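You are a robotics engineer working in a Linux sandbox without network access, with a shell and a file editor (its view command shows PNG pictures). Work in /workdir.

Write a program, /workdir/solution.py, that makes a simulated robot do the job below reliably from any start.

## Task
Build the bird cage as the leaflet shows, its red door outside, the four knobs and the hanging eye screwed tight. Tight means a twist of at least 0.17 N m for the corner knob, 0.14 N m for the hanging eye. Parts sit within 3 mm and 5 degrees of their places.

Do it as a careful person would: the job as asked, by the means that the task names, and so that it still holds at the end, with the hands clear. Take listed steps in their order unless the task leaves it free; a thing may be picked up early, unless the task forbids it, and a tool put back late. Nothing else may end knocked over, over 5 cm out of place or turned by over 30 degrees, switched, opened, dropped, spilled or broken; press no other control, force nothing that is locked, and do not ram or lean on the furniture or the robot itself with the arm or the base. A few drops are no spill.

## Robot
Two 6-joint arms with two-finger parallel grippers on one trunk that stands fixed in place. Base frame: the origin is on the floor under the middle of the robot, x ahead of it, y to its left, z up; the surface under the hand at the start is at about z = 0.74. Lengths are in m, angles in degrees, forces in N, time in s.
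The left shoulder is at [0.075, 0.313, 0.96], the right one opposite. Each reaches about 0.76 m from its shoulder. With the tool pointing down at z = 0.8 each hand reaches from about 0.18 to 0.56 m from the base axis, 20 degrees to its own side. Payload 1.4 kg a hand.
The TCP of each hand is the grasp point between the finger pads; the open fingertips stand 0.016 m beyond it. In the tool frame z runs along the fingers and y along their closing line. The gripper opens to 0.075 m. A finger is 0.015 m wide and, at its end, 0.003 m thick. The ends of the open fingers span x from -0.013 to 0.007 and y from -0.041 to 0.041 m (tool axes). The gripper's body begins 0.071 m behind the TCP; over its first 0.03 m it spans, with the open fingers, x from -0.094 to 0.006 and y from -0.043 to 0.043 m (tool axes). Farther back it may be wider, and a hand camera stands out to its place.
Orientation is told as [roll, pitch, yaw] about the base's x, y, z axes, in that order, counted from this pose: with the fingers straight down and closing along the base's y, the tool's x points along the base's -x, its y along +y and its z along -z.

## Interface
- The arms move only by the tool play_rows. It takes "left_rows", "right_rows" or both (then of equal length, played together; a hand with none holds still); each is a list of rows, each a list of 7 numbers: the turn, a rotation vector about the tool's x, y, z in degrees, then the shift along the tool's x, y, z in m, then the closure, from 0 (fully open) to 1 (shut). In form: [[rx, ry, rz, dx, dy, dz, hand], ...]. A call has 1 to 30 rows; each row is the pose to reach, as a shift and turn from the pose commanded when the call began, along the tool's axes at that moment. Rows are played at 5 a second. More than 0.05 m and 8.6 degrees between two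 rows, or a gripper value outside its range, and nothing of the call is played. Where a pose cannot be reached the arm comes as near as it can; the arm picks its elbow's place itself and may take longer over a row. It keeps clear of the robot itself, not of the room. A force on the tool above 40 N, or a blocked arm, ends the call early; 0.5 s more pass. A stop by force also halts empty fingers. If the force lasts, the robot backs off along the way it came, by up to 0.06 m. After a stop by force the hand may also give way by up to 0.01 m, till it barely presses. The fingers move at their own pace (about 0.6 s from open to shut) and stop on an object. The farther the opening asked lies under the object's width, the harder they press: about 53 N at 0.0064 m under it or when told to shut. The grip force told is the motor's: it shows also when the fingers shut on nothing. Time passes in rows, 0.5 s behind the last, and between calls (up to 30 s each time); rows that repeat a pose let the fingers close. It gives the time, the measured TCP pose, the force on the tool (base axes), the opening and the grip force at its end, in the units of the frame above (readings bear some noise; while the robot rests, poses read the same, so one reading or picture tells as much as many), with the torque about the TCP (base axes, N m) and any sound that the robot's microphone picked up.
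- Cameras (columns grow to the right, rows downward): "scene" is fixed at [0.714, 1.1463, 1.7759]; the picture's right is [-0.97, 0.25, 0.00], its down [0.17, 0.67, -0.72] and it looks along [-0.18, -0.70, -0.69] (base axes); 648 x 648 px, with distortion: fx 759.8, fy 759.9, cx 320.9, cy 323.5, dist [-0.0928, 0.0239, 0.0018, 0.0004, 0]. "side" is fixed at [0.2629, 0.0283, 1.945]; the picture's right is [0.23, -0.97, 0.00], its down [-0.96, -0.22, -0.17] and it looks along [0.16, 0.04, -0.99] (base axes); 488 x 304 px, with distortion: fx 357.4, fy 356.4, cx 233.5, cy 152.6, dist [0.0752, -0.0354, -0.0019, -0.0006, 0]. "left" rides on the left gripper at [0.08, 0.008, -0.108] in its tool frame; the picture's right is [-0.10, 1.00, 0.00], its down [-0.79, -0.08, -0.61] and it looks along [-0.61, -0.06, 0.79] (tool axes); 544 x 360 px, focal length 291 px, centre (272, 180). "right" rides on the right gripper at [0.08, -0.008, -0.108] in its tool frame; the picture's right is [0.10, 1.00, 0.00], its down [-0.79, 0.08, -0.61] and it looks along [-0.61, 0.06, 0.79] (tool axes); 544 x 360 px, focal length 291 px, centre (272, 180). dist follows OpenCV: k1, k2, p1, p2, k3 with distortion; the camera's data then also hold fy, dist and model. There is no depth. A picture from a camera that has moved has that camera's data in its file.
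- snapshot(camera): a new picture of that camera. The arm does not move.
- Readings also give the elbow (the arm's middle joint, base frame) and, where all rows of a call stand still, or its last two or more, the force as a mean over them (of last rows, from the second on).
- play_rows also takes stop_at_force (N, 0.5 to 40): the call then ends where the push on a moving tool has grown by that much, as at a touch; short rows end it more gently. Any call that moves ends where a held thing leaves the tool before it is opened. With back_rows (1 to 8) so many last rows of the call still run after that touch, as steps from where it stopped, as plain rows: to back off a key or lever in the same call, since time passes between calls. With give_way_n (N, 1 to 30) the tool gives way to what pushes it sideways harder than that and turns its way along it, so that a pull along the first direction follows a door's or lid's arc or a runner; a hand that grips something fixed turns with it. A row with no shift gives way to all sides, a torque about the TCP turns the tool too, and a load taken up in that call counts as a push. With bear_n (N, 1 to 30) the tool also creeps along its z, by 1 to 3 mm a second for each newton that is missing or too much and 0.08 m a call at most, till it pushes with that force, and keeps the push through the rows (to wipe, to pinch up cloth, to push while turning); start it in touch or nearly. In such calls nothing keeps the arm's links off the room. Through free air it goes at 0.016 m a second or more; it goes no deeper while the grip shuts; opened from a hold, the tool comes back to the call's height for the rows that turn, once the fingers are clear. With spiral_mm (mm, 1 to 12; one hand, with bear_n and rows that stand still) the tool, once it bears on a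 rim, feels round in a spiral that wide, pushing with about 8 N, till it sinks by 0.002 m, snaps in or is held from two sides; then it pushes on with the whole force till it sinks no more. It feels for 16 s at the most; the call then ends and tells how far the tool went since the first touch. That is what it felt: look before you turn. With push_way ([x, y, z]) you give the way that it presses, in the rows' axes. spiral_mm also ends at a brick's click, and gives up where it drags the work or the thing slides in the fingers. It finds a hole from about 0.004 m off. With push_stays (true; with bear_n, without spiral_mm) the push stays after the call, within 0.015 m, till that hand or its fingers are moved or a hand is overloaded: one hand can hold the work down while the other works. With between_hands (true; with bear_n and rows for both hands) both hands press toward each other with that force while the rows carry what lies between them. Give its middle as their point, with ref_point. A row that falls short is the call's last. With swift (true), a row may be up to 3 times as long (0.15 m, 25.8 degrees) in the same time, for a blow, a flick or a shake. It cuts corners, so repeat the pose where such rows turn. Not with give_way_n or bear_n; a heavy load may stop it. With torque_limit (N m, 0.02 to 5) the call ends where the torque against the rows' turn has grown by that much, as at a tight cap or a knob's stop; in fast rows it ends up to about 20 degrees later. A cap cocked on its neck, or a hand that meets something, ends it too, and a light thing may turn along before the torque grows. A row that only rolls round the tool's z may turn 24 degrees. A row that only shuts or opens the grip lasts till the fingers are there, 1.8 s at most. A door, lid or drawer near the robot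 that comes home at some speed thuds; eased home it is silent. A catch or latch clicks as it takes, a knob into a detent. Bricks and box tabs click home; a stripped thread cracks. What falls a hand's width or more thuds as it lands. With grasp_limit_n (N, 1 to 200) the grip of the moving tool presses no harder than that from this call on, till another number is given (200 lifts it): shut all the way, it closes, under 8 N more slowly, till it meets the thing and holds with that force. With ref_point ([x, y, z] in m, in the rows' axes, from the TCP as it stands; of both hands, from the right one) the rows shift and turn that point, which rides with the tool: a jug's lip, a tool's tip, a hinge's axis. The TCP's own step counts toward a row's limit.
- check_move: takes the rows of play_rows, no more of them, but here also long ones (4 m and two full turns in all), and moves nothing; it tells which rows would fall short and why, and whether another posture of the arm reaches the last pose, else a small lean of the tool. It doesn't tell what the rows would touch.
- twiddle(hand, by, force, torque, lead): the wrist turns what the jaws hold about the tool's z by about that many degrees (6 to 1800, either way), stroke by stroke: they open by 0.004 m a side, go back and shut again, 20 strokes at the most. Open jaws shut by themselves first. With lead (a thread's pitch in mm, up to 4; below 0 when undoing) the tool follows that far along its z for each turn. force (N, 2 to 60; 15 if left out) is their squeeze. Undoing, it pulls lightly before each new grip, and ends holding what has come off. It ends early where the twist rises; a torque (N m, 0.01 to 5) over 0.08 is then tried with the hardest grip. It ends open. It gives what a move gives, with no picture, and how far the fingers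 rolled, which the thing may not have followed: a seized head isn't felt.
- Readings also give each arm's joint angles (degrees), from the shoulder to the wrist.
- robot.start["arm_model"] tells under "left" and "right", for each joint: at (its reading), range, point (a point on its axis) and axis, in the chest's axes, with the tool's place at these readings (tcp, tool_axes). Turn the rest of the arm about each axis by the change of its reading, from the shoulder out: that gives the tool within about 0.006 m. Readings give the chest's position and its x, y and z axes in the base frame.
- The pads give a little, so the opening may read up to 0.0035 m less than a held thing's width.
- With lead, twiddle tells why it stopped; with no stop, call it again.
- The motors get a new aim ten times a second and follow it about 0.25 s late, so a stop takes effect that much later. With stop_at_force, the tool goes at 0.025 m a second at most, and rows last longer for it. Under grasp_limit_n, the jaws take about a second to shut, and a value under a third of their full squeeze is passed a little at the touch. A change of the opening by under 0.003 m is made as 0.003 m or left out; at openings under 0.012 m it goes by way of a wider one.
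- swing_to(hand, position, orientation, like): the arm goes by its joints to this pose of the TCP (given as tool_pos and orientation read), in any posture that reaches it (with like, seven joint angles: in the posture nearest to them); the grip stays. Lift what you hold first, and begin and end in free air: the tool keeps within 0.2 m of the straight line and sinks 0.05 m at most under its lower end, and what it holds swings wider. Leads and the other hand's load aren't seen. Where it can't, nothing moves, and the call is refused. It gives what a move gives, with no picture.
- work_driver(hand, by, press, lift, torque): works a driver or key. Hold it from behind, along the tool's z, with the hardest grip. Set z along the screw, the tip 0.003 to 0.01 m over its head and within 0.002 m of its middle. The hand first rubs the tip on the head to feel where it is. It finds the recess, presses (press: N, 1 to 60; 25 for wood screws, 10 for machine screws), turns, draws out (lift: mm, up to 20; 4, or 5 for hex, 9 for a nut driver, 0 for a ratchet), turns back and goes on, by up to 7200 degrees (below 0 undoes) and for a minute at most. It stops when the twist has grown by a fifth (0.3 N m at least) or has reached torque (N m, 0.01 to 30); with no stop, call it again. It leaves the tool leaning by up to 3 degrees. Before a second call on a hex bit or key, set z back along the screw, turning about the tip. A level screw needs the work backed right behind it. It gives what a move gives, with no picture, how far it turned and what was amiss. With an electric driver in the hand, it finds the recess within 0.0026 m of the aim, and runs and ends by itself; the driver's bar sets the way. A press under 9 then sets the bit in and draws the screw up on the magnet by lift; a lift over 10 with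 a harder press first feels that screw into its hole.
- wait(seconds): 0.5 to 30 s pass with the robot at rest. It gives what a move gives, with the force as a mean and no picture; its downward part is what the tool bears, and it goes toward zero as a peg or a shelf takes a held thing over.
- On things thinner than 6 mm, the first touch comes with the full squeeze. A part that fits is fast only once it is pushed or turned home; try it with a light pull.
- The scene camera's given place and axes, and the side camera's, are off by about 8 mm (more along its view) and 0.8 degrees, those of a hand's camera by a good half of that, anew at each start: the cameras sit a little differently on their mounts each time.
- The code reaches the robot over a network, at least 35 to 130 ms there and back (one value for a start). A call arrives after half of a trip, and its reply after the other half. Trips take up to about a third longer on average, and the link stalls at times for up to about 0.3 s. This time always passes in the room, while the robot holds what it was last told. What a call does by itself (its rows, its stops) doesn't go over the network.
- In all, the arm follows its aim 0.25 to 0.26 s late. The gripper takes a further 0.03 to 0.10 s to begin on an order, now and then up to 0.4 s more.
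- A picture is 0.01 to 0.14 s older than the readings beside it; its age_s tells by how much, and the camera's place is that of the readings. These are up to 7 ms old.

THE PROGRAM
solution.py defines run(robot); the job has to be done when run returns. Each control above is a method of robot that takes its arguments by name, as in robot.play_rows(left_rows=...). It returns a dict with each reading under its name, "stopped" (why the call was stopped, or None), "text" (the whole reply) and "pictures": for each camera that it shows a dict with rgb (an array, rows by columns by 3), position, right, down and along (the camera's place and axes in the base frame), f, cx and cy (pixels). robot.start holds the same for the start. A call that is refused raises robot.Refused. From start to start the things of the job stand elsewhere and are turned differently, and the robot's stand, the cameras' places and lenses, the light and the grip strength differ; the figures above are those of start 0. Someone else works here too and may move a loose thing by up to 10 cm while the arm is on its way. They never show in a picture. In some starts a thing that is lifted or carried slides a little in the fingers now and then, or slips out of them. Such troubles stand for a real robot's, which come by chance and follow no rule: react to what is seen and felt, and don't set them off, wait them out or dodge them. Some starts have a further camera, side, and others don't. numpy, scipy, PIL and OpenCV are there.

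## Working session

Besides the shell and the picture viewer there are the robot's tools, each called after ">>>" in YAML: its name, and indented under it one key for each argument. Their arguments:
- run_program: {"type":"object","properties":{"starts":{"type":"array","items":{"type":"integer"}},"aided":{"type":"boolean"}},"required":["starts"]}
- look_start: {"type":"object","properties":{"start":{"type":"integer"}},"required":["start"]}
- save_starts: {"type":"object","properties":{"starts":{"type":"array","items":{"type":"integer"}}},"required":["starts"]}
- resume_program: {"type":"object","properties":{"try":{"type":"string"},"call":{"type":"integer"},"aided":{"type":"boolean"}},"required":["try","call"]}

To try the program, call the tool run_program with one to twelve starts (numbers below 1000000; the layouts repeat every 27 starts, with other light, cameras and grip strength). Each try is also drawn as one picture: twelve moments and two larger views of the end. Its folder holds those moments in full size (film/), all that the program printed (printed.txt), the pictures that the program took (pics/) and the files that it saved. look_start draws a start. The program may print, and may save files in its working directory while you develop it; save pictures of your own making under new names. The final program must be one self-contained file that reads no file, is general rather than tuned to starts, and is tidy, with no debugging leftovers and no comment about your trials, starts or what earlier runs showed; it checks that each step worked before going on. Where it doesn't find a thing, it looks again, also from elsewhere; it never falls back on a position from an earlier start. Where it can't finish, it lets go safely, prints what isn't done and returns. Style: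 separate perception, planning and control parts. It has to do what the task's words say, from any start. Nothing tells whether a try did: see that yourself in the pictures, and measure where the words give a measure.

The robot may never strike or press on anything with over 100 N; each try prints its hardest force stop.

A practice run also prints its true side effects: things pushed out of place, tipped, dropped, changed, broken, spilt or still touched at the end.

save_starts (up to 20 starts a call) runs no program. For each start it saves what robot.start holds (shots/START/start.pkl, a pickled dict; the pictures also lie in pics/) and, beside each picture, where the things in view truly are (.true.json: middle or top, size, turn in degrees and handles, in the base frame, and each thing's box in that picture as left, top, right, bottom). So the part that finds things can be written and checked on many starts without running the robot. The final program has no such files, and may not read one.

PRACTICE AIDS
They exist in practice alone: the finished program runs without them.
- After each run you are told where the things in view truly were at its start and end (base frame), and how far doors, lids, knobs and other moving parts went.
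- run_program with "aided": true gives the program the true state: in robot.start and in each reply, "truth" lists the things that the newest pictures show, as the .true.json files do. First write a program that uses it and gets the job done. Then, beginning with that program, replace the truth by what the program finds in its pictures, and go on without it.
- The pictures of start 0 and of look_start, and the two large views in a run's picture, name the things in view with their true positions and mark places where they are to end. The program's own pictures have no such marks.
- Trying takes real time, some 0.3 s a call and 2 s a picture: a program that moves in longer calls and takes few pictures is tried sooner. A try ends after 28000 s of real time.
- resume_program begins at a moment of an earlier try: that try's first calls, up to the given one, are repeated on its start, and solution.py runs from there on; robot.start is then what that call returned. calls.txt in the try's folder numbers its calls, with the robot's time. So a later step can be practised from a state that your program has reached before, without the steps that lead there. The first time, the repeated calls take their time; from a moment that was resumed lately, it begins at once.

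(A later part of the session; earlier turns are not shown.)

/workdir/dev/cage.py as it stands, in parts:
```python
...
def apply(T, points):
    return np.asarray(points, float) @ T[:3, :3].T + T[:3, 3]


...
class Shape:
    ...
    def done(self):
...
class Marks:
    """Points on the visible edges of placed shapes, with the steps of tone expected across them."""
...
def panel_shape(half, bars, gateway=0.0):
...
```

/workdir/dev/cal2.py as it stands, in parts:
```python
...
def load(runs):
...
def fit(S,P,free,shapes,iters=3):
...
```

```bash
cd /workdir; cat src/f_world.py; cat dev/harness.py dev/build.sh dev/x6.py
```

```text
# ---------------------------------------------------------------------------- perception: the model of the room

STATE_SIZE = 240
ON_TABLE = spread((1, 1, 0.15), (0.05, 0.05, 1))
SUPPORTED = 0.16


class Belief:
    """One Gaussian over the errors of all that is estimated: arms, cameras and things."""

    def __init__(self):
        self.cov, self.owners, self.used = np.zeros((STATE_SIZE, STATE_SIZE)), [], 0

    def add(self, owner, covariance):
        span = slice(self.used, self.used + len(covariance))
        self.cov[span, span], self.used = covariance, span.stop
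        self.owners.append(owner)
        return span

    def renew(self, span, slopes, noise):
        """Makes a span of the errors a linear function of the present errors, plus noise."""
        rows = slopes @ self.cov
        self.cov[span], self.cov[:, span] = rows, rows.T
        self.cov[span, span] = rows @ slopes.T + noise

    def learn(self, slopes, sharpness, pull):
        """Takes in a measurement of slopes @ errors, given by its information matrix and vector."""
        cross = self.cov @ slopes.T
        gain = np.linalg.inv(np.eye(len(pull)) + sharpness @ slopes @ cross)
        change = cross @ gain @ pull
        self.cov -= cross @ gain @ sharpness @ cross.T
        self.cov = (self.cov + self.cov.T) / 2
        for owner in self.owners:
            owner.correct(change[owner.span])


class Room:
    """The base frame."""

    def pose(self):
        return np.eye(4)

    def slopes(self):
        """How the pose shifts and turns with the belief's errors."""
        return np.zeros((6, STATE_SIZE))

    def seen_from(self, other):
        """The pose in another frame, and its slopes there."""
        T, F = self.pose(), other.pose()
        return inv(F) @ T, twice(F[:3, :3].T) @ (self.slopes() - lever(T[:3, 3] - F[:3, 3]) @ other.slopes())


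class Frame(Room):
    """A frame that rides on a parent, at a pose that is estimated."""

    def __init__(self, belief, parent, local, covariance):
        self.belief, self.parent, self.local = belief, parent, local
        self.span = belief.add(self, covariance)

    def pose(self):
        return self.parent.pose() @ self.local

    def slopes(self):
        R = self.parent.pose()[:3, :3]
        slopes = lever(R @ self.local[:3, 3]) @ self.parent.slopes()
        slopes[:, self.span] += twice(R)
        return slopes

    def correct(self, change):
        self.local = nudge(self.local, change)

    def reset(self, parent, local, covariance):
        self.parent, self.local = parent, local
        self.belief.renew(self.span, np.zeros((6, STATE_SIZE)), covariance)

    def attach(self, parent):
        self.local, slopes = self.seen_from(parent)
        self.parent = parent
        self.belief.renew(self.span, slopes, 0)

    def loosen(self, covariance, about=(0, 0, 0)):
        """Allows for an unseen move about one of its own points, given along the parent's axes."""
        carry = lever(-self.local[:3, :3] @ about)
        self.belief.cov[self.span, self.span] += carry @ covariance @ carry.T


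class Tool(Room):
    """An arm's true tool frame: its joints are off by offsets, drift, sag and backlash, its foot by a pose."""

    DRIFT = np.array([0.05, 0.04, 0.04, 0.05, 0.06, 0.06]) * DEG

    def __init__(self, belief, hand):
        self.belief, self.arm, self.hand = belief, Kinematics(hand), hand
        self.arm.foot = nudge(self.arm.foot, np.array([0, 0, 0, 0.1, -0.9, 0]) * DEG)
        self.errors = np.array([np.zeros(6), np.zeros(6), (0, 0.05, 0.1, 0.35, 1.7, 0), (-0.15, -0.02, 0, 0, -0.05, -0.02)]) * DEG
        sizes = np.concatenate([np.array([0.7, 0.7, 0.7, 3.5, 1.5, 2.7]) * DEG, self.DRIFT,
                                np.array([0, 0.04, 0.1, 0.3, 0.5, 0.3, 0.05, 0.02, 0.02, 0.02, 0.04, 0.03]) * DEG,
                                np.full(3, 0.006), np.array([0.3, 0.5, 0.05]) * DEG])
        root = np.diag(sizes)
        working = self.arm.inverse(pose((0.4, 0.25 * self.arm.side, 0.85), TOOL_DOWN))
        root[24:27, :6] = -self.arm.jacobian(working)[:3] * sizes[:6]
        self.span = belief.add(self, root @ root.T)
        self.reading, self.lash, self.opening, self.cache = working, np.zeros(6), FULL_OPENING, None

    def read(self, reading, opening, way=()):
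        """Takes in new readings of the joints, which got there by the given way."""
        steps = np.diff(np.vstack([self.reading, *way, reading]), axis=0)
        for step in steps[:-1] if len(way) else steps:
            self.lash = np.clip(self.lash + step / (0.3 * DEG), -1, 1)
        kept = math.exp(-np.linalg.norm(steps, axis=1).sum() / (15 * DEG))
        drift = slice(self.span.start + 6, self.span.start + 12)
        self.belief.renew(drift, kept * np.eye(STATE_SIZE)[drift], (1 - kept ** 2) * np.diag(self.DRIFT ** 2))
        self.errors[1] *= kept
        self.reading, self.opening, self.cache = reading, opening, None

    def strain(self, size):
        """Allows for the links' bending under a new load or a touch."""
        drift = slice(self.span.start + 6, self.span.start + 12)
        self.belief.cov[drift, drift] += np.diag((size * np.array([0.5, 0.3, 0.3, 0.6, 1, 1])) ** 2)

    def state(self):
        if self.cache is None:
            weight = self.arm.weight(self.reading + self.errors[0])
            factors = np.array([np.ones(6), np.ones(6), weight, self.lash])
            q = self.reading + (factors * self.errors).sum(0)
            T, slopes = self.arm.forward(q), np.zeros((6, STATE_SIZE))
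            slopes[:, self.span] = np.hstack([np.tile(self.arm.jacobian(q), 4) * factors.ravel(),
                                              lever(T[:3, 3] - self.arm.foot[:3, 3])])
            self.cache = q, T, slopes
        return self.cache

    def joints(self):
        return self.state()[0]

    def pose(self):
        return self.state()[1]

    def slopes(self):
        return self.state()[2]

    def readings_at(self, q, lash=0.0):
        """What the joints read when they truly stand at q."""
        return q - self.errors[0] - self.errors[1] - self.errors[2] * self.arm.weight(q) - self.errors[3] * lash

    def correct(self, change):
        self.errors += change[:24].reshape(4, 6)
        self.arm.foot, self.cache = nudge(self.arm.foot, change[24:]), None


class Thing(Frame):
    """A part of the kit or of the furniture."""

    def __init__(self, belief, parent, name):
        super().__init__(belief, parent, np.eye(4), ON_TABLE)
        self.name, self.kind = name, KINDS[name.split()[0]]
        self.known, self.grasp = False, None

    def middle(self):
        return apply(self.pose(), self.kind.middle)


class World:
    """What is known of the arms, the cameras and the things, and how pictures improve on it."""

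    COUNTS = {"cup": 2, "perch": 2, "post": 4, "short": 2, "knob": 4}

    def __init__(self):
        self.belief, self.room, self.rng = Belief(), Room(), np.random.default_rng(1)
        self.tools = {hand: Tool(self.belief, hand) for hand in HANDS}
        self.cameras = {hand: Frame(self.belief, tool, tool.arm.mount, spread((3, 3, 4.5), 0.3)) for hand, tool in self.tools.items()}
        names = [f"{kind} {k + 1}" if kind in self.COUNTS else kind for kind in KINDS for k in range(self.COUNTS.get(kind, 1))]
        self.things = {name: Thing(self.belief, self.room, name) for name in names}
        # A hand's camera always sees what that hand holds from the same side, and so always with the same error.
        self.guises = {hand: Frame(self.belief, self.room, np.eye(4), ON_TABLE) for hand in HANDS}

    def known(self):
        return [thing for thing in self.things.values() if thing.known]

    def all(self, kind):
        return [thing for thing in self.things.values() if thing.kind is KINDS[kind]]

    def held(self, hand):
        return next((thing for thing in self.known() if thing.parent is self.tools[hand]), None)

    def hold(self, thing):
        """The hold that a hand has on a thing, as it now sits in the fingers."""
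        return Hold(thing.parent.hand, Grasp(inv(thing.local), thing.grasp.hold, thing.grasp.opening, 0.0))

    def take(self, name, data):
        """Makes a picture of a camera's data, with the robot blanked out."""
        picture = Picture(data)
        if name not in self.cameras:
            self.cameras[name] = Frame(self.belief, self.room, picture.given, spread(9, 0.7))
        picture.name, picture.camera, picture.place = name, self.cameras[name], self.cameras[name].pose()
        self.blank_out(picture, {hand: tool.joints() for hand, tool in self.tools.items()})
        return picture

    def blank_out(self, picture, joints):
        for hand, tool in self.tools.items():
            centres, radii = tool.arm.body(joints[hand], tool.opening)
            slopes = tool.seen_from(picture.camera)[1][:3]
            doubt = 1.5 * math.sqrt(np.linalg.eigvalsh(slopes @ self.belief.cov @ slopes.T)[-1])
            first = len(tool.arm.balls) if hand == picture.name else 0
            picture.hide(apply(inv(picture.place), centres[0, first:]), 1.2 * radii[first:] + doubt + 0.5 * MM)
        if picture.name in HANDS:
            picture.sight[PALM_ROW:] = 0

    def foresee(self, hand, q, camera, thing, group):
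        """How far off, across its way down, a thing would be known to be after a hand's view of it and a group."""
        picture = Picture(dict(rgb=np.zeros((360, 544, 3), np.uint8), f=291, cx=272, cy=180, position=camera[:3, 3],
                               right=camera[:3, 0], down=camera[:3, 1], along=camera[:3, 2]))
        picture.name, picture.camera, picture.place = hand, self.cameras[hand], camera
        self.blank_out(picture, {name: q if name == hand else tool.joints() for name, tool in self.tools.items()})
        things = self.known()
        placed = [(one.kind.shape, inv(camera) @ one.pose()) for one in things]
        marks = Marks(picture, placed, [i for i, one in enumerate(things) if one is thing or one in group])
        marks.offsets, marks.fits = np.zeros((len(marks.pixel), 1)), 0.6 * marks.due(slice(None))[:, None] ** 2
        T, error = inv(camera) @ thing.pose(), np.zeros((6, 6))
        for rows in map(np.flatnonzero, (marks.body == things.index(thing), marks.body != things.index(thing))):
            weak = np.linalg.inv(spread(10, 5))
            seen = marks.settle(rows, marks.slopes(rows, T[:3, 3]), np.zeros(6), weak, np.zeros(6), (0.8,)).sharpness if len(rows) else 0
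            error += np.linalg.inv(seen + weak) + self.floor(picture, T)
        turn = twice(camera[:3, :3])
        return self.doubt(thing, group[0], np.linalg.inv(turn @ error @ turn.T))

    def doubt(self, thing, target, gained=0):
        """How far a thing's lower corners may be off, across their way down to a target, with some more information."""
        slopes = twice(target.pose()[:3, :3]) @ thing.seen_from(target)[1]
        after = np.linalg.inv(np.linalg.inv(slopes @ self.belief.cov @ slopes.T + spread(0.1, 0.05)) + gained)
        ends = [lever(thing.pose()[:3, :3] @ (corner * (1, 1, 0)))[:2] for corner in (thing.kind.shape.lo, thing.kind.shape.hi)]
        return math.sqrt(np.mean([np.trace(end @ after @ end.T) for end in ends]))

    def sight_fingers(self, hand, data):
        """Learns from the outline of a hand's open fingers how its camera sits on it."""
        picture, tool = Picture(data), self.tools[hand]
        T, slopes = tool.seen_from(self.cameras[hand])
        guess, evidence = fit_body(lambda U: FingerMarks(picture, U, tool.opening), T, slopes @ self.belief.cov @ slopes.T,
                                   36, self.rng)
        if evidence.support > 0.45:
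            self.take_in(T, slopes, guess, evidence, spread(0.15, 0.15))
        return evidence.support

    def take_in(self, T, slopes, guess, evidence, floor):
        """Takes in the evidence of edges that were sought round a guess, trusting it less where it surprises."""
        expected = slopes @ self.belief.cov @ slopes.T
        pull = evidence.pull - evidence.sharpness @ gap(T, guess)
        move = expected @ np.linalg.solve(np.eye(6) + evidence.sharpness @ (expected + floor), pull)
        surprise = move @ np.linalg.solve(expected + 1e-12 * np.eye(6), move)
        soften = np.linalg.inv(np.eye(6) + evidence.sharpness @ (floor + max(surprise / 16 - 1, 0) * expected))
        self.belief.learn(slopes, soften @ evidence.sharpness, soften @ pull)

    def apparent(self, picture, thing):
        """The frame in which a thing appears to a picture's camera."""
        return self.guises[picture.name] if thing.parent is self.tools.get(picture.name) else thing

    def placed(self, picture, things):
        into = inv(picture.camera.pose())
        return [(thing.kind.shape, into @ self.apparent(picture, thing).pose()) for thing in things]

    def blur(self, marks, rows, slopes, origin):
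        """By how many pixels marks may be off."""
        rates = marks.slopes(rows, origin)
        return math.sqrt(np.mean(rates @ (slopes @ self.belief.cov @ slopes.T) * rates) * 6)

    def observe(self, picture, only=None):
        """Fits the known things to a picture; gives the support that each thing in view finds there."""
        things, supports, leaders = self.known(), {}, set()
        frames = [self.apparent(picture, thing) for thing in things]
        pending = [i for i, thing in enumerate(things) if only is None or thing in only]
        while pending:
            placed = self.placed(picture, things)
            marks = Marks(picture, placed, pending)
            rows = {i: np.flatnonzero(marks.body == i) for i in pending}
            pending = [i for i in pending if len(rows[i]) >= 10]
            blurs = {i: self.blur(marks, rows[i], frames[i].seen_from(picture.camera)[1], placed[i][1][:3, 3]) for i in pending}
            done = sorted((i for i in pending if blurs[i] < 1.6), key=lambda i: -len(rows[i]))
            if done:
                marks.search(4, 3)
                for i in done:
                    supports[things[i]] = self.refine(marks, rows[i], frames[i], placed[i][1])
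            elif pending:
                lead = min(pending, key=lambda i: blurs[i] / len(rows[i]) ** 2)
                into = twice(inv(picture.camera.pose())[:3, :3] @ things[lead].pose()[:3, :3])
                group = [i for i in pending if i == lead or lead not in leaders and self.blur(
                    marks, rows[i], into @ frames[i].seen_from(frames[lead])[1], placed[i][1][:3, 3]) < min(3, blurs[lead] / 2)]
                support = self.lock(picture, frames[lead], placed, lead, group, blurs[lead])
                leaders.add(lead)
                if len(group) == 1:
                    supports[things[lead]], done = support, [lead]
            pending = [i for i in pending if i not in done]
        picture.place = picture.camera.pose()
        return supports

    def floor(self, picture, T):
        """The part of a fit's error that more edges do not lessen."""
        distance, ray = max(np.linalg.norm(T[:3, 3]), 0.1), np.append(T[:3, 3], np.zeros(3))
        return spread(0.05 + 0.12 * distance / picture.f / MM, 0.05) + 0.002 ** 2 * np.outer(ray, ray)

    def refine(self, marks, rows, thing, guess):
        T, slopes = thing.seen_from(marks.picture.camera)
        mean, precision = gap(T, guess), np.linalg.inv(slopes @ self.belief.cov @ slopes.T + self.floor(marks.picture, T))
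        evidence = marks.settle(rows, marks.slopes(rows, guess[:3, 3]), mean, precision, mean, (2, 1.4, 1, 0.8, 0.8))
        if evidence.support > SUPPORTED:
            self.take_in(T, slopes, guess, evidence, self.floor(marks.picture, T))
        return evidence.support

    def lock(self, picture, thing, placed, lead, group, blur):
        """Seeks a thing whose place is in doubt, together with those that are well known relative to it."""
        T, slopes = thing.seen_from(picture.camera)

        def make_marks(U):
            carry = U @ inv(T)
            return Marks(picture, [(shape, carry @ V if i in group else V) for i, (shape, V) in enumerate(placed)], group)

        floor = self.floor(picture, T) * (1 if len(group) == 1 else 9)
        guess, evidence = fit_body(make_marks, T, slopes @ self.belief.cov @ slopes.T + floor, min(3.5 * blur, 60), self.rng)
        if evidence and evidence.support > SUPPORTED:
            self.take_in(T, slopes, guess, evidence, floor)
        return evidence.support if evidence else 0.0

    def grip(self, thing, hold):
        """Notes that a hand has shut on a thing, which the pads have then squared and centred."""
        tool, grasp = self.tools[hold.hand], hold.grasp
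        thing.attach(tool)
        thing.grasp = grasp
        tool.strain(0.2 * DEG)
        thing.loosen(spread((0.7, 2, 0.7), (3, 1.5, 3)), grasp.centre)
        guise, axes = self.guises[hold.hand], twice(thing.local[:3, :3].T @ self.cameras[hold.hand].local[:3, :3])
        guise.reset(thing, np.eye(4), 0)
        guise.loosen(axes @ spread((0.15, 0.2, 1.5), (0.8, 0.8, 0.15)) @ axes.T, grasp.centre)
        centre, across = apply(thing.local, grasp.centre), thing.local[:3, :3] @ grasp.across
        slopes = np.zeros((3, STATE_SIZE))
        slopes[:, thing.span] = np.vstack([lever(centre - thing.local[:3, 3])[1], lever(across)[[0, 2]] * (0, 0, 0, 1, 1, 1)])
        sharpness = np.diag(np.array([0.4 * MM, *[(1 if grasp.flat else 3) * DEG] * 2]) ** -2)
        self.belief.learn(slopes, sharpness, -sharpness @ (centre[1], across[0], across[2]))

    def expect(self, thing, parent, local, covariance):
        """Takes in that a thing must be near a pose in another frame."""
        T, slopes = thing.seen_from(parent)
        sharpness = np.linalg.inv(covariance)
        self.belief.learn(slopes, sharpness, sharpness @ gap(local, T))
"""dev harness: logs calls and pictures, checkpoints the worker's state"""
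import pickle,time,os,io,cv2,numpy as np,traceback
import cage
from cage import *
np.set_printoptions(precision=2,suppress=True,linewidth=220)
class Pk(pickle.Pickler):
    def persistent_id(s,o):
        if isinstance(o,Kind): return [k for k,v in KINDS.items() if v is o][0]
        if isinstance(o,Bot): return 'robot'
class Un(pickle.Unpickler):
    def persistent_load(s,k): return s.robot if k=='robot' else KINDS[k]
def dump(o,f):
    with open(f,'wb') as h: Pk(h).dump(o)
def undump(f,robot=None):
    u=Un(open(f,'rb')); u.robot=robot; return u.load()
def overlay(w,pic,k=1,only=None,cam=None):
    th=w.known(); im=(255*(pic.rgb/255.)**.8).astype('uint8'); im[pic.sight<50]=im[pic.sight<50]*(.85,.85,1)
    im=cv2.resize(im,None,fx=k,fy=k,interpolation=cv2.INTER_CUBIC)
    idx=[i for i,t in enumerate(th) if only is None or t.name in only]
    if idx:
      M=Marks(pic,[(t.kind.shape,inv(pic.place)@w.apparent(pic,t).pose()) for t in th],idx)
      if len(M.pixel):
        M.search(3,2); ok=(M.fits/(1+M.offsets**2)**2).max(1)
        for p,n,o in zip(M.pixel,M.normal,ok):
          q=(p+.5)*k-.5; t=n[::-1]*(1,-1)*k*.6
          cv2.line(im,tuple(((q-t)*16).astype(int)),tuple(((q+t)*16).astype(int)),(0,255,255) if o>.2 else (255,0,255),1,cv2.LINE_AA,4)
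    return im
class Bot:
    def __init__(s,robot,n=0): s.r=robot; s.start=robot.start; s.Refused=robot.Refused; s.n=n; s.f=open('trace.txt','w'); s.clock=0; s.t0=time.time(); s.truth=robot.start.get('truth')
    def __getattr__(s,name):
        def call(**k):
            s.n+=1
            try: r=getattr(s.r,name)(**k)
            except s.Refused as e: log('REFUSED',name,str(e)[:300]); raise
            s.last=r; s.clock=r.get('clock',s.clock); s.truth=r.get('truth') or s.truth
            if r.get('stopped'): log('STOPPED',r['stopped'][:200])
            for key in r:
                if 'reach' in key or 'sound' in key or 'heard' in key: log('NOTE',key,str(r[key])[:200])
            s.f.write(f"#{s.n} {name} { {a:(len(b) if 'rows' in a else b) for a,b in k.items()} }\n{r.get('text','') if name!='snapshot' else ''}\n"); s.f.flush()
            return r
        return call
RAW=True; BOT=None; LOG=None
def log(*a):
    print(f'[{BOT.n}]',*a,file=LOG,flush=True)
def mm(g): return '['+' '.join(f'{v:.1f}' for v in g[:3]*1e3)+' | '+' '.join(f'{v:.1f}' for v in g[3:]/DEG)+']'
def begin(robot,n=0,states=False):
    global BOT,LOG
    BOT=Bot(robot,n); LOG=open('log.txt','w'); os.makedirs('ov',exist_ok=True); os.makedirs('ck',exist_ok=True); cage.log=log; cage.mm=mm; cage.checkpoint=checkpoint; cage.lag=lag; cage.show=show; cage.tru=tru
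    old=World.observe
    def observe(self,picture,only=None):
        if states:
            dump((self,dict(rgb=picture.rgb,f=picture.f,centre=picture.centre,name=picture.name,sight=picture.sight.astype('f2')),only),f'ov/{BOT.n:04d}.pkl')
        r=old(self,picture,only)
        cv2.imwrite(f'ov/{BOT.n:04d}_{picture.name}.jpg',overlay(self,picture)[...,::-1],[1,92])
        if RAW: cv2.imwrite(f'ov/{BOT.n:04d}_{picture.name}.png',picture.rgb[...,::-1])
        print(f'    see {BOT.n} {picture.name}',' '.join(f"{t.name.replace(' ','')}:{v:.2f}" for t,v in r.items()),file=LOG,flush=True)
        return r
    World.observe=observe
    def init(self,*a):
        Exception.__init__(self,*a); import inspect
        w=next((f.frame.f_locals['self'] for f in inspect.stack(0) if isinstance(f.frame.f_locals.get('self'),Worker)),None)
        if w: dump(w,f'ck/T{BOT.n}.pkl')
    Trouble.__init__=init
    return BOT
def checkpoint(w,tag=''):
    dump(w,f'ck/{BOT.n}.pkl'); log('CHECKPOINT',tag,f'{BOT.clock:.0f}s {time.time()-BOT.t0:.0f}r')
def restore(robot,run,n,**k):
    b=begin(robot,n,**k); w=undump(f'/workdir/runs/{run}/ck/{n}.pkl',b)
    if not hasattr(w.world,'guises'): w.world.guises={h:Frame(w.world.belief,w.world.room,np.eye(4),ON_TABLE) for h in HANDS}
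    if not hasattr(w.planner,'reserved'): w.planner.reserved=[]
    if not hasattr(w.rig,'anchored'): w.rig.anchored={h:False for h in HANDS}
    return w
def show(legs):
    if not legs: return 'NONE'
    o=[]
    for h,s in legs:
        T=s.pose@h.grasp.tool; o.append(f"{h.hand[0]}{(h.grasp.centre*1e3).round().astype(int).tolist()}p{math.degrees(math.acos(-T[2,2])):.0f}>{s.kind}".replace(' ',''))
    return ' '.join(o)

def lag(hand,aims,reading,headings,tool,held):
    with open('lag.pkl','ab') as f: pickle.dump(dict(n=BOT.n,hand=hand,aims=aims,reading=reading,heading=headings[-1],weight=tool.arm.weight(tool.joints()),held=held and held.name,com=held and apply(held.local,held.kind.middle),q=tool.joints()),f)
NAMES={'cage base':'base','cage floor insert':'tray','short cage panel':'short','long cage panel':'long','doorway cage panel':'doorway','corner post':'post','perch':'perch','seed cup':'cup','cage roof':'roof','cage door':'door'}
TRUE={}
def tru(w,thing):
    """estimate and truth of a thing's middle in the base's frame (mm), with tilt and yaw"""
    t=BOT.truth
    if not t: return ''
    t=t['things'] if isinstance(t,dict) else t
    for o in t:
        if NAMES.get(o['name'])=='base': TRUE['base']=o
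    b=TRUE.get('base'); kind=thing.name.split()[0]
    c=[o for o in t if NAMES.get(o['name'])==kind]
    if not b or not c: return 'TRUTH?'
    o=min(c,key=lambda o:np.linalg.norm(o['centre']-thing.middle()))
    B=w.things['base'].pose(); yb=b['yaw']*DEG; yb+=round(wrap(yaw_of(B)-yb)/math.pi)*math.pi
    rel=rot_z(-yb)@(np.array(o['centre'])-b['centre'])+(0,0,.098)
    L=inv(B)@thing.pose(); est=apply(L,thing.kind.middle)
    per=2*math.pi/len(thing.kind.twins)
    return f"ERR {np.round((est-rel)*1e3,1)} tilt e{tilt_of(L)/DEG:.1f} t{o['tilt']} yaw e{wrap(yaw_of(L),math.pi/2)/DEG:.1f} t{wrap(o['yaw']*DEG-yb,math.pi/2)/DEG:.0f} true {np.round(rel*1e3,1)}"
#!/bin/bash
# usage: build.sh experiment.py  -> dev solution.py
cd /workdir; cat src/*.py > dev/cage.py
(echo "import sys,os; os.environ['OMP_NUM_THREADS']='1'; os.environ['OPENBLAS_NUM_THREADS']='1'; sys.path.insert(0,'/workdir/dev')"; echo "import harness; from harness import *"; cat dev/$1) > solution.py
cd dev; python -c "import cage"
def run(robot):
    w=restore(robot,'024_start12',415,states=True); T=w.things
    try:
        for f,n in ((w.park,'doorway'),(w.build_in,'long'),(w.build_in,'doorway')):
            f(T[n]); checkpoint(w,n)
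    except Exception: log(traceback.format_exc())
```

```bash
cd /workdir; cat dev/cal2.py; cat dev/cal3.py; cat dev/x5.py; cat dev/st.py dev/ov.py; ls runs/026_start12 runs/026_start12/pics
```

```text
from st import *
def shapes(P):
    g=type('P',(),P); o={}
    s=Shape().box((-115,115),(-85,85),(g.b_z0,g.b_h),WOOD,bevel=g.b_bev)
    for k in PAIR: s.box((-g.b_ex,g.b_ex),(g.b_yi*k,g.b_yo*k),(g.b_h,g.b_rim),WOOD,bevel=g.b_rb).box((g.b_xi*k,g.b_xo*k),(-g.b_ey,g.b_ey),(g.b_h,g.b_rim),WOOD,bevel=g.b_rb)
    for k,j in QUADRANTS: s.tube((100*k,70*j,g.b_h),(100*k,70*j,196),g.b_rod,BRASS,rims=False)
    o['base']=s
    s=Shape().box((-g.t_x+g.t_w,g.t_x-g.t_w),(-g.t_y+g.t_w,g.t_y-g.t_w),(0,g.t_f),GREEN)
    for k in PAIR:
        s.box((-g.t_x,g.t_x),((g.t_y-g.t_w)*k,g.t_y*k),(0,g.t_h),GREEN).box(((g.t_x-g.t_w)*k,g.t_x*k),(-g.t_y+g.t_w,g.t_y-g.t_w),(0,g.t_h),GREEN)
        s.tube((g.t_px*k,g.t_py*k,g.t_f),(g.t_px*k,g.t_py*k,26),g.t_pr,GREEN,g.t_pb)
        s.tube((g.t_cx*k,-g.t_cy*k,g.t_f),(g.t_cx*k,-g.t_cy*k,g.t_ch),g.t_cr,GREEN,g.t_cb)
    o['tray']=s
    s=Shape().box((-g.p_c,g.p_c),(-g.p_c,g.p_c),(0,160),DARK)
    for k,j in QUADRANTS: s.box((g.p_g*k,10*k),(g.p_g*j,10*j),(0,160),DARK,bevel=g.p_bev)
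    o['post']=s
    def panel(half,bars,gate=0):
        s,inner=Shape(),half-g.w_st
        for k in PAIR: s.box((inner*k,half*k),(-3,3),(0,g.w_h),WOOD)
        for z in ((0,g.w_z1),(g.w_z2,g.w_z3),(g.w_z4,g.w_h)): s.box((-inner,inner),(-g.w_t,g.w_t),z,WOOD)
        for x in (np.arange(bars)-(bars-1)/2)*g.w_sp: s.tube((x,0,g.w_z3 if abs(x)<gate else g.w_z1),(x,0,g.w_z4),g.w_r,CANE,rims=False,edges=g.BARS)
        return s
    o['short']=panel(g.w_s,8); o['long']=panel(g.w_l,13); s=panel(g.w_l,13,30)
    for k in PAIR:
        s.box((21*k,32*k),(-3,3),(g.w_z1,g.w_z2),WOOD,edges=False); s.box((22*k,32*k),(-13,-3),(0,62),WOOD,edges=False)
    o['doorway']=s
    s=Shape().box((-g.r_l,g.r_l),(-g.r_w,g.r_w),(g.r_z0,g.r_z1),WOOD).tube((0,0,g.r_z1),(0,0,63),g.r_s,BRASS,rims=False)
    for k in PAIR:
        s.box((-115,115),(g.r_yi*k,85*k),(0,g.r_h),WOOD).box((g.r_xi*k,115*k),(-g.r_yi,g.r_yi),(0,g.r_h),WOOD)
        for sh in np.linspace(-1,1,13): s.tube((81*sh,60*k,7),(48*sh,6*k,38),1.4,CANE,rims=False,edges=False)
        for sh in np.linspace(-1,1,8): s.tube((90*k,48*sh,7),(50*k,5*sh,38),1.4,CANE,rims=False,edges=False)
    for k,j in QUADRANTS: s.tube((100*k,70*j,g.r_h),(100*k,70*j,g.r_h+.05),g.r_hole,HOLE)
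    o['roof']=s
    o['cup']=Shape().tube((0,0,0),(0,0,30),16,YELLOW,g.c_b).tube((0,0,0),(0,0,2),g.c_b,YELLOW,edges=False)
    o['perch']=Shape().tube((0,0,0),(0,0,73),g.h_r,CANE).tube((-30,0,73),(30,0,73),6,CANE)
    return {k:v.done() for k,v in o.items()}
P0=dict(b_z0=1,b_rb=.8,b_bev=2,b_h=15,b_ex=90,b_ey=60,b_yi=60,b_yo=80,b_xi=90,b_xo=110,b_rim=23,b_rod=2,
 t_x=89,t_y=59,t_w=3,t_f=3.8,t_h=15.6,t_px=28,t_py=22,t_pr=9.25,t_pb=6.4,t_cx=60,t_cy=31,t_ch=11.4,t_cr=19.7,t_cb=17.1,
 p_bev=1.3,p_c=6.6,p_g=3.7,w_st=8.2,w_h=151,w_z1=10.7,w_z2=74.6,w_z3=79.3,w_z4=137.9,w_t=3,w_sp=12.05,w_r=1.4,w_s=63,w_l=93,
 r_l=51.2,r_w=7.6,r_z0=36.7,r_z1=52.5,r_s=2.4,r_yi=58,r_xi=88,r_h=7.1,r_hole=3,c_b=14,h_r=4.8,BARS=True)
def disp(s,s2,solid,loc,inset):
    R=s.R[solid]; u=np.einsum('nji,nj->ni',R,loc-s.centre[solid]); h,h2=s.half[solid],s2.half[solid]
    k=h2/h; tube=s.kind[solid]==TUBE; r=np.hypot(u[:,0],u[:,1])
    inner=tube&(s.bore[solid]>0)&(abs(r-s.bore[solid])<abs(r-h[:,0]))
    k[inner,:2]=(s2.bore[solid][inner]/s.bore[solid][inner])[:,None]
    d=s2.centre[solid]+np.einsum('nij,nj->ni',s2.R[solid],u*k)-loc
    return d+inset*((s2.bevel[solid]+1e-9)/(s.bevel[solid]+1e-9)-1)[:,None]
def load(runs):
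    S=[]
    for r in runs:
        for f in sorted(glob.glob(f'/workdir/runs/{r}*/ov/*.pkl')):
            w,p=state(r,int(f[-8:-4]))
            if p.name not in HANDS: continue
            if not hasattr(w,'guises'): continue
            sup=w.observe(p); th=w.known()
            S.append(dict(p=p,names=[t.name.split()[0] for t in th],T=[T for _,T in w.placed(p,th)],use=[i for i,t in enumerate(th) if sup.get(t,0)>.25],tag=(r,f[-8:-4])))
    return S
def fit(S,P,free,shapes,iters=3):
    for it in range(iters):
        K=shapes(P); dK=[shapes({**P,k:P[k]+.05}) for k in free]; n=len(free)
        H=np.eye(n)/3**2; b=np.zeros(n); sups=collections.defaultdict(list)
        for s in S:
            use=[i for i in s['use'] if s['names'][i] in K]
            if not use: continue
            placed=[(K.get(nm,KINDS[nm].shape),T) for nm,T in zip(s['names'],s['T'])]
            M=Marks(s['p'],placed,use); M.search(3,3)
            for i in use:
                rows=np.flatnonzero(M.body==i); T=s['T'][i]; nm=s['names'][i]
                if len(rows)<25: continue
                sl=M.slopes(rows,T[:3,3]); loc=apply(inv(T),M.point[rows]); ins=M.inset[rows]@T[:3,:3]
                J=np.stack([((disp(K[nm],D[nm],M.solid[rows],loc,ins)@T[:3,:3].T)*sl[:,:3]).sum(1)/.05 for D in dK],1)
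                A=np.column_stack([sl,M.outward[rows]]); pr=np.linalg.inv(np.diag(np.r_[[.003]*3,[.02]*3,.2]**2)); x=np.zeros(7)
                off,fits=M.offsets[rows],M.fits[rows]; ix=np.arange(len(rows)); scale=MM*291/M.point[rows,2]
                head=np.floor(np.arctan2(*M.normal[rows].T)*4/math.pi+.5).astype(int)%4; edge=np.unique(M.solid[rows]*4+head,return_inverse=True)[1]
                for wd in (1.6,1.1,.8,.8):
                    W=fits/(1+((off-(A@x)[:,None])/wd)**2)**2; k=W.argmax(1); W=W[ix,k]; r=off[ix,k]
                    t=W/(.15*wd**2+np.bincount(edge,W)[edge]*(.12**2+(.05*scale)**2))
                    N=A.T@(A*t[:,None])+pr; x=np.linalg.solve(N,A.T@(t*r))
                C=A.T@(J*t[:,None]); H+=J.T@(J*t[:,None])-C.T@np.linalg.solve(N,C); b+=J.T@(t*(r-A@x))
                s['T'][i]=nudge(T,x[:6]); sups[nm].append(M.support(rows,A@x,1+.15*scale))
        d=np.linalg.solve(H,b)
        for k,v in zip(free,d): P[k]=max(P[k]+1.3*v,.05 if 'z0' not in k else -9)
        print({k:(len(v),round(np.mean(v),3)) for k,v in sups.items()})
    sd=np.sqrt(np.diag(np.linalg.inv(H)))
    print('  '.join(f'{k}={P[k]:.2f}({e:.2f})' for k,e in zip(free,sd)))
    return P
if __name__=='__main__':
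    S=load(sys.argv[1:]); P=dict(P0); fit(S,P,[k for k in P if k not in('BARS','w_s','w_l','b_h')],shapes,5)
from cal2 import *
def shapes(P):
    g=type('P',(),P); o={}
    o['knob']=Shape().tube((0,0,0),(0,0,g.k_h),g.k_r,DARK).tube((0,0,g.k_h),(0,0,g.k_h+2.5),9,DARK,edges=False).tube((0,0,g.k_h),(0,0,g.k_z),4.5,DARK,edges=False).ball((0,0,g.k_z),g.k_b,DARK)
    s,an=Shape().tube((0,0,0),(0,0,g.e_h),g.e_r,BRASS).tube((0,0,g.e_h),(0,0,g.e_h+3),6.5,BRASS,edges=False),np.arange(17)*math.pi/8
    ring=np.stack([g.e_R*np.sin(an),0*an,g.e_z+g.e_R*np.cos(an)],1)
    for a,b in zip(ring,ring[1:]): s.tube(a,b,g.e_w,BRASS,rims=False)
    o['eye']=s
    s=Shape().box((-g.d_i,g.d_i),(-g.d_t,g.d_t),(0,g.d_z1),RED).box((-g.d_i,g.d_i),(-g.d_t,g.d_t),(g.d_z2,g.d_h),RED)
    for k in PAIR: s.box((g.d_i*k,26*k),(-g.d_t,g.d_t),(0,g.d_h),RED)
    for x in (-g.d_s,0,g.d_s): s.tube((x,0,g.d_z1),(x,0,g.d_z2),1.3,CANE,rims=False)
    o['door']=s.box((-g.d_hw,g.d_hw),(-g.d_hy,-g.d_t),(g.d_h0,g.d_h1),RED)
    return {k:v.done() for k,v in o.items()}
P=dict(k_r=12,k_h=16,k_z=26,k_b=5.5,e_r=10,e_h=10,e_R=14,e_z=27,e_w=2.3,d_i=18,d_t=2,d_z1=8,d_z2=50,d_h=66,d_s=9,d_hw=7,d_hy=22,d_h0=52,d_h1=65.9)
import cal2
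def load(runs):
    S=[]
    for r in runs:
        for f in sorted(glob.glob(f'/workdir/runs/{r}*/ov/*.pkl')):
            w,p=state(r,int(f[-8:-4]))
            if p.name not in HANDS: continue
            sup=w.observe(p); th=w.known(); T=[T for _,T in w.placed(p,th)]
            S.append(dict(p=p,names=[t.name.split()[0] for t in th],T=T,use=[i for i,t in enumerate(th) if sup.get(t,0)>.16 and T[i][2,3]<.27],tag=(r,f[-8:-4])))
    return S
S=load(['021','022']); fit(S,P,[k for k in P if k not in('k_r','e_r')],shapes,8)
def shots(w,hand,point,dist,n,tag,mind=-1):
    space=w.planner.space(arm=other(hand))
    q,cams=w.planner.views(hand,point,dist,space,6000,400)
    if not len(q): log('no views',tag); return
    sight=w.planner.space(arm=other(hand))
    ok=[i for i in range(len(q)) if sight.gaps(np.linspace(cams[i,:3,3],point+.05*unit(cams[i,:3,3]-point),12)[None],np.zeros(12))[0]>.004]
    q,cams=q[ok],cams[ok]; d=cams[:,:3,2]; ch=[int(np.argmin(d[:,2]))]
    while len(ch)<min(n,len(q)): ch.append(int(np.argmin((d@d[ch].T).max(1))))
    for i in ch:
        try: w.go(hand,q[i]); w.look(hand); log(tag,d[i])
        except Trouble as t: log(t)
def run(robot):
    w=restore(robot,'025_start12',482,states=True)
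    try:
        T=w.things; w.go_home('right')
        P=apply(T['doorway'].pose(),(0,-.008,.05))
        space=w.planner.space(arm='right')
        q,cams=w.planner.views('left',P,(.13,.22),space,20000,1000); d=cams[:,:3,2]
        for want in ((0,-1,-.3),(.6,-.8,-.5),(-.6,-.8,-.5),(0,-.5,-1),(.5,-.3,-1),(0,-1,-.8)):
            i=np.argmax(d@unit(want)-2*np.linalg.norm(cams[:,:3,3]-P,axis=1))
            try: w.go('left',q[i]); w.look('left'); log(d[i])
            except Trouble as t: log(t)
    except Exception: log(traceback.format_exc())
from env import *
def state(run,n):
    w,d,only=undump(glob.glob(f'/workdir/runs/{run}*/ov/{n:04d}.pkl')[0])
    p=Picture.__new__(Picture); p.rgb=d['rgb']; p.f=d['f']; p.centre=d['centre']; p.name=d['name']; p.sight=d['sight'].astype('f4'); p.height,p.width=p.rgb.shape[:2]
    p.smooth=cv2.GaussianBlur(p.rgb.astype('f4'),(0,0),.6); p.camera=w.cameras[p.name]; p.place=p.camera.pose()
    return w,p
import sys,glob,cv2,numpy as np
# usage: ov.py run n1 n2 ... [cCOLS] [sSCALE]
run=glob.glob(f'/workdir/runs/{sys.argv[1]}*')[0]; cols=2; sc=1; ims=[]
for a in sys.argv[2:]:
    if a[0]=='c': cols=int(a[1:]); continue
    if a[0]=='s': sc=float(a[1:]); continue
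    crop=None
    if ':' in a: a,c=a.split(':'); crop=[int(v) for v in c.split(',')]
    raw=a[0]=='r'; a=a.lstrip('r')
    for f in sorted(glob.glob(f'{run}/ov/{int(a):04d}_*'+('.png' if raw else '.jpg'))):
        im=cv2.imread(f)
        if raw: im=(255*(im/255.)**.6).astype("uint8")
        if crop: im=im[crop[1]:crop[3],crop[0]:crop[2]]
        elif im.shape[0]==360: im=im[:290]
        im=cv2.resize(im,None,fx=sc,fy=sc,interpolation=cv2.INTER_CUBIC); cv2.putText(im,f.split('/')[-1][:-4],(3,12),0,.45,(0,0,255),1); ims.append(im)
h=max(i.shape[0] for i in ims); w=max(i.shape[1] for i in ims); cols=min(cols,len(ims)); rows=-(-len(ims)//cols)
o=np.zeros((rows*h,cols*w,3),'uint8')
for k,i in enumerate(ims): o[k//cols*h:k//cols*h+i.shape[0],k%cols*w:k%cols*w+i.shape[1]]=i
cv2.imwrite('/workdir/tmp/a.png',o)
runs/026_start12:
calls.txt
ck
film
film.png
lag.pkl
log.txt
ov
pics
printed.txt
solution.py
trace.txt

runs/026_start12/pics:
545_left.json
545_left.png
549_left.json
549_left.png
551_left.json
551_left.png
553_left.json
553_left.png
555_left.json
555_left.png
557_left.json
557_left.png
559_left.json
559_left.png
```

```bash
cd /workdir/dev; cat > cal4.py <<'E'
from cal2 import *
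def shapes(P):
    g=type('P',(),P)
    s=panel_shape(93,13,30)
    for k in PAIR:
        s.box((g.j0*k,g.j1*k),(-3,3),(11.3,74.5),WOOD)
        s.box((g.s0*k,g.s1*k),(-g.y1,-3),(g.z0,g.z1),WOOD)
        s.box((g.l0*k,g.s1*k),(-g.y2,-g.y1),(g.z0,g.z1),WOOD)
    s.box((-g.s0,g.s0),(-g.y3,-3),(g.z0,g.z2),WOOD)
    return {'doorway':s.done()}
P=dict(j0=21,j1=30,s0=27,s1=32,y1=8.5,y2=11.5,l0=21,z0=1,z1=62,y3=10,z2=8)
if __name__=='__main__':
    S=load(['026'])
    ims=[]
    fit(S,P,list(P),shapes,int(sys.argv[1]))
    K=shapes(P)
    for s in S:
        i=s['names'].index('doorway'); T=s['T'][i]; p=s['p']
        placed=[(K.get(nm,KINDS[nm].shape),U) for nm,U in zip(s['names'],s['T'])]
        M=Marks(p,placed,[i]); c=apply(T,(0,-.008,.04)); c=(c[:2]/c[2]*p.f+p.centre).astype(int); k=3
        im=cv2.resize((255*(p.rgb/255.)**.7).astype('u1'),None,fx=k,fy=k,interpolation=cv2.INTER_CUBIC)
        for q in M.pixel: cv2.circle(im,tuple(((q+.5)*k-.5).round().astype(int)),0,(255,0,0),-1)
        im=np.pad(im,((300,300),(300,300),(0,0))); ims.append(im[c[1]*k+300-270:c[1]*k+300+270,c[0]*k+300-250:c[0]*k+300+250])
    cv2.imwrite('/workdir/tmp/a.png',np.vstack([np.hstack(ims[:3]),np.hstack(ims[3:6])])[...,::-1])
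E
python cal4.py 5
```

```text
{'doorway': (6, np.float64(0.327))}
{'doorway': (6, np.float64(0.338))}
{'doorway': (6, np.float64(0.36))}
{'doorway': (6, np.float64(0.367))}
{'doorway': (6, np.float64(0.372))}
j0=22.36(0.05)  j1=30.70(0.11)  s0=27.21(0.14)  s1=32.00(0.07)  y1=8.86(0.24)  y2=11.29(0.18)  l0=21.91(0.09)  z0=1.91(1.29)  z1=61.04(0.25)  y3=11.47(0.49)  z2=11.18(0.89)
```

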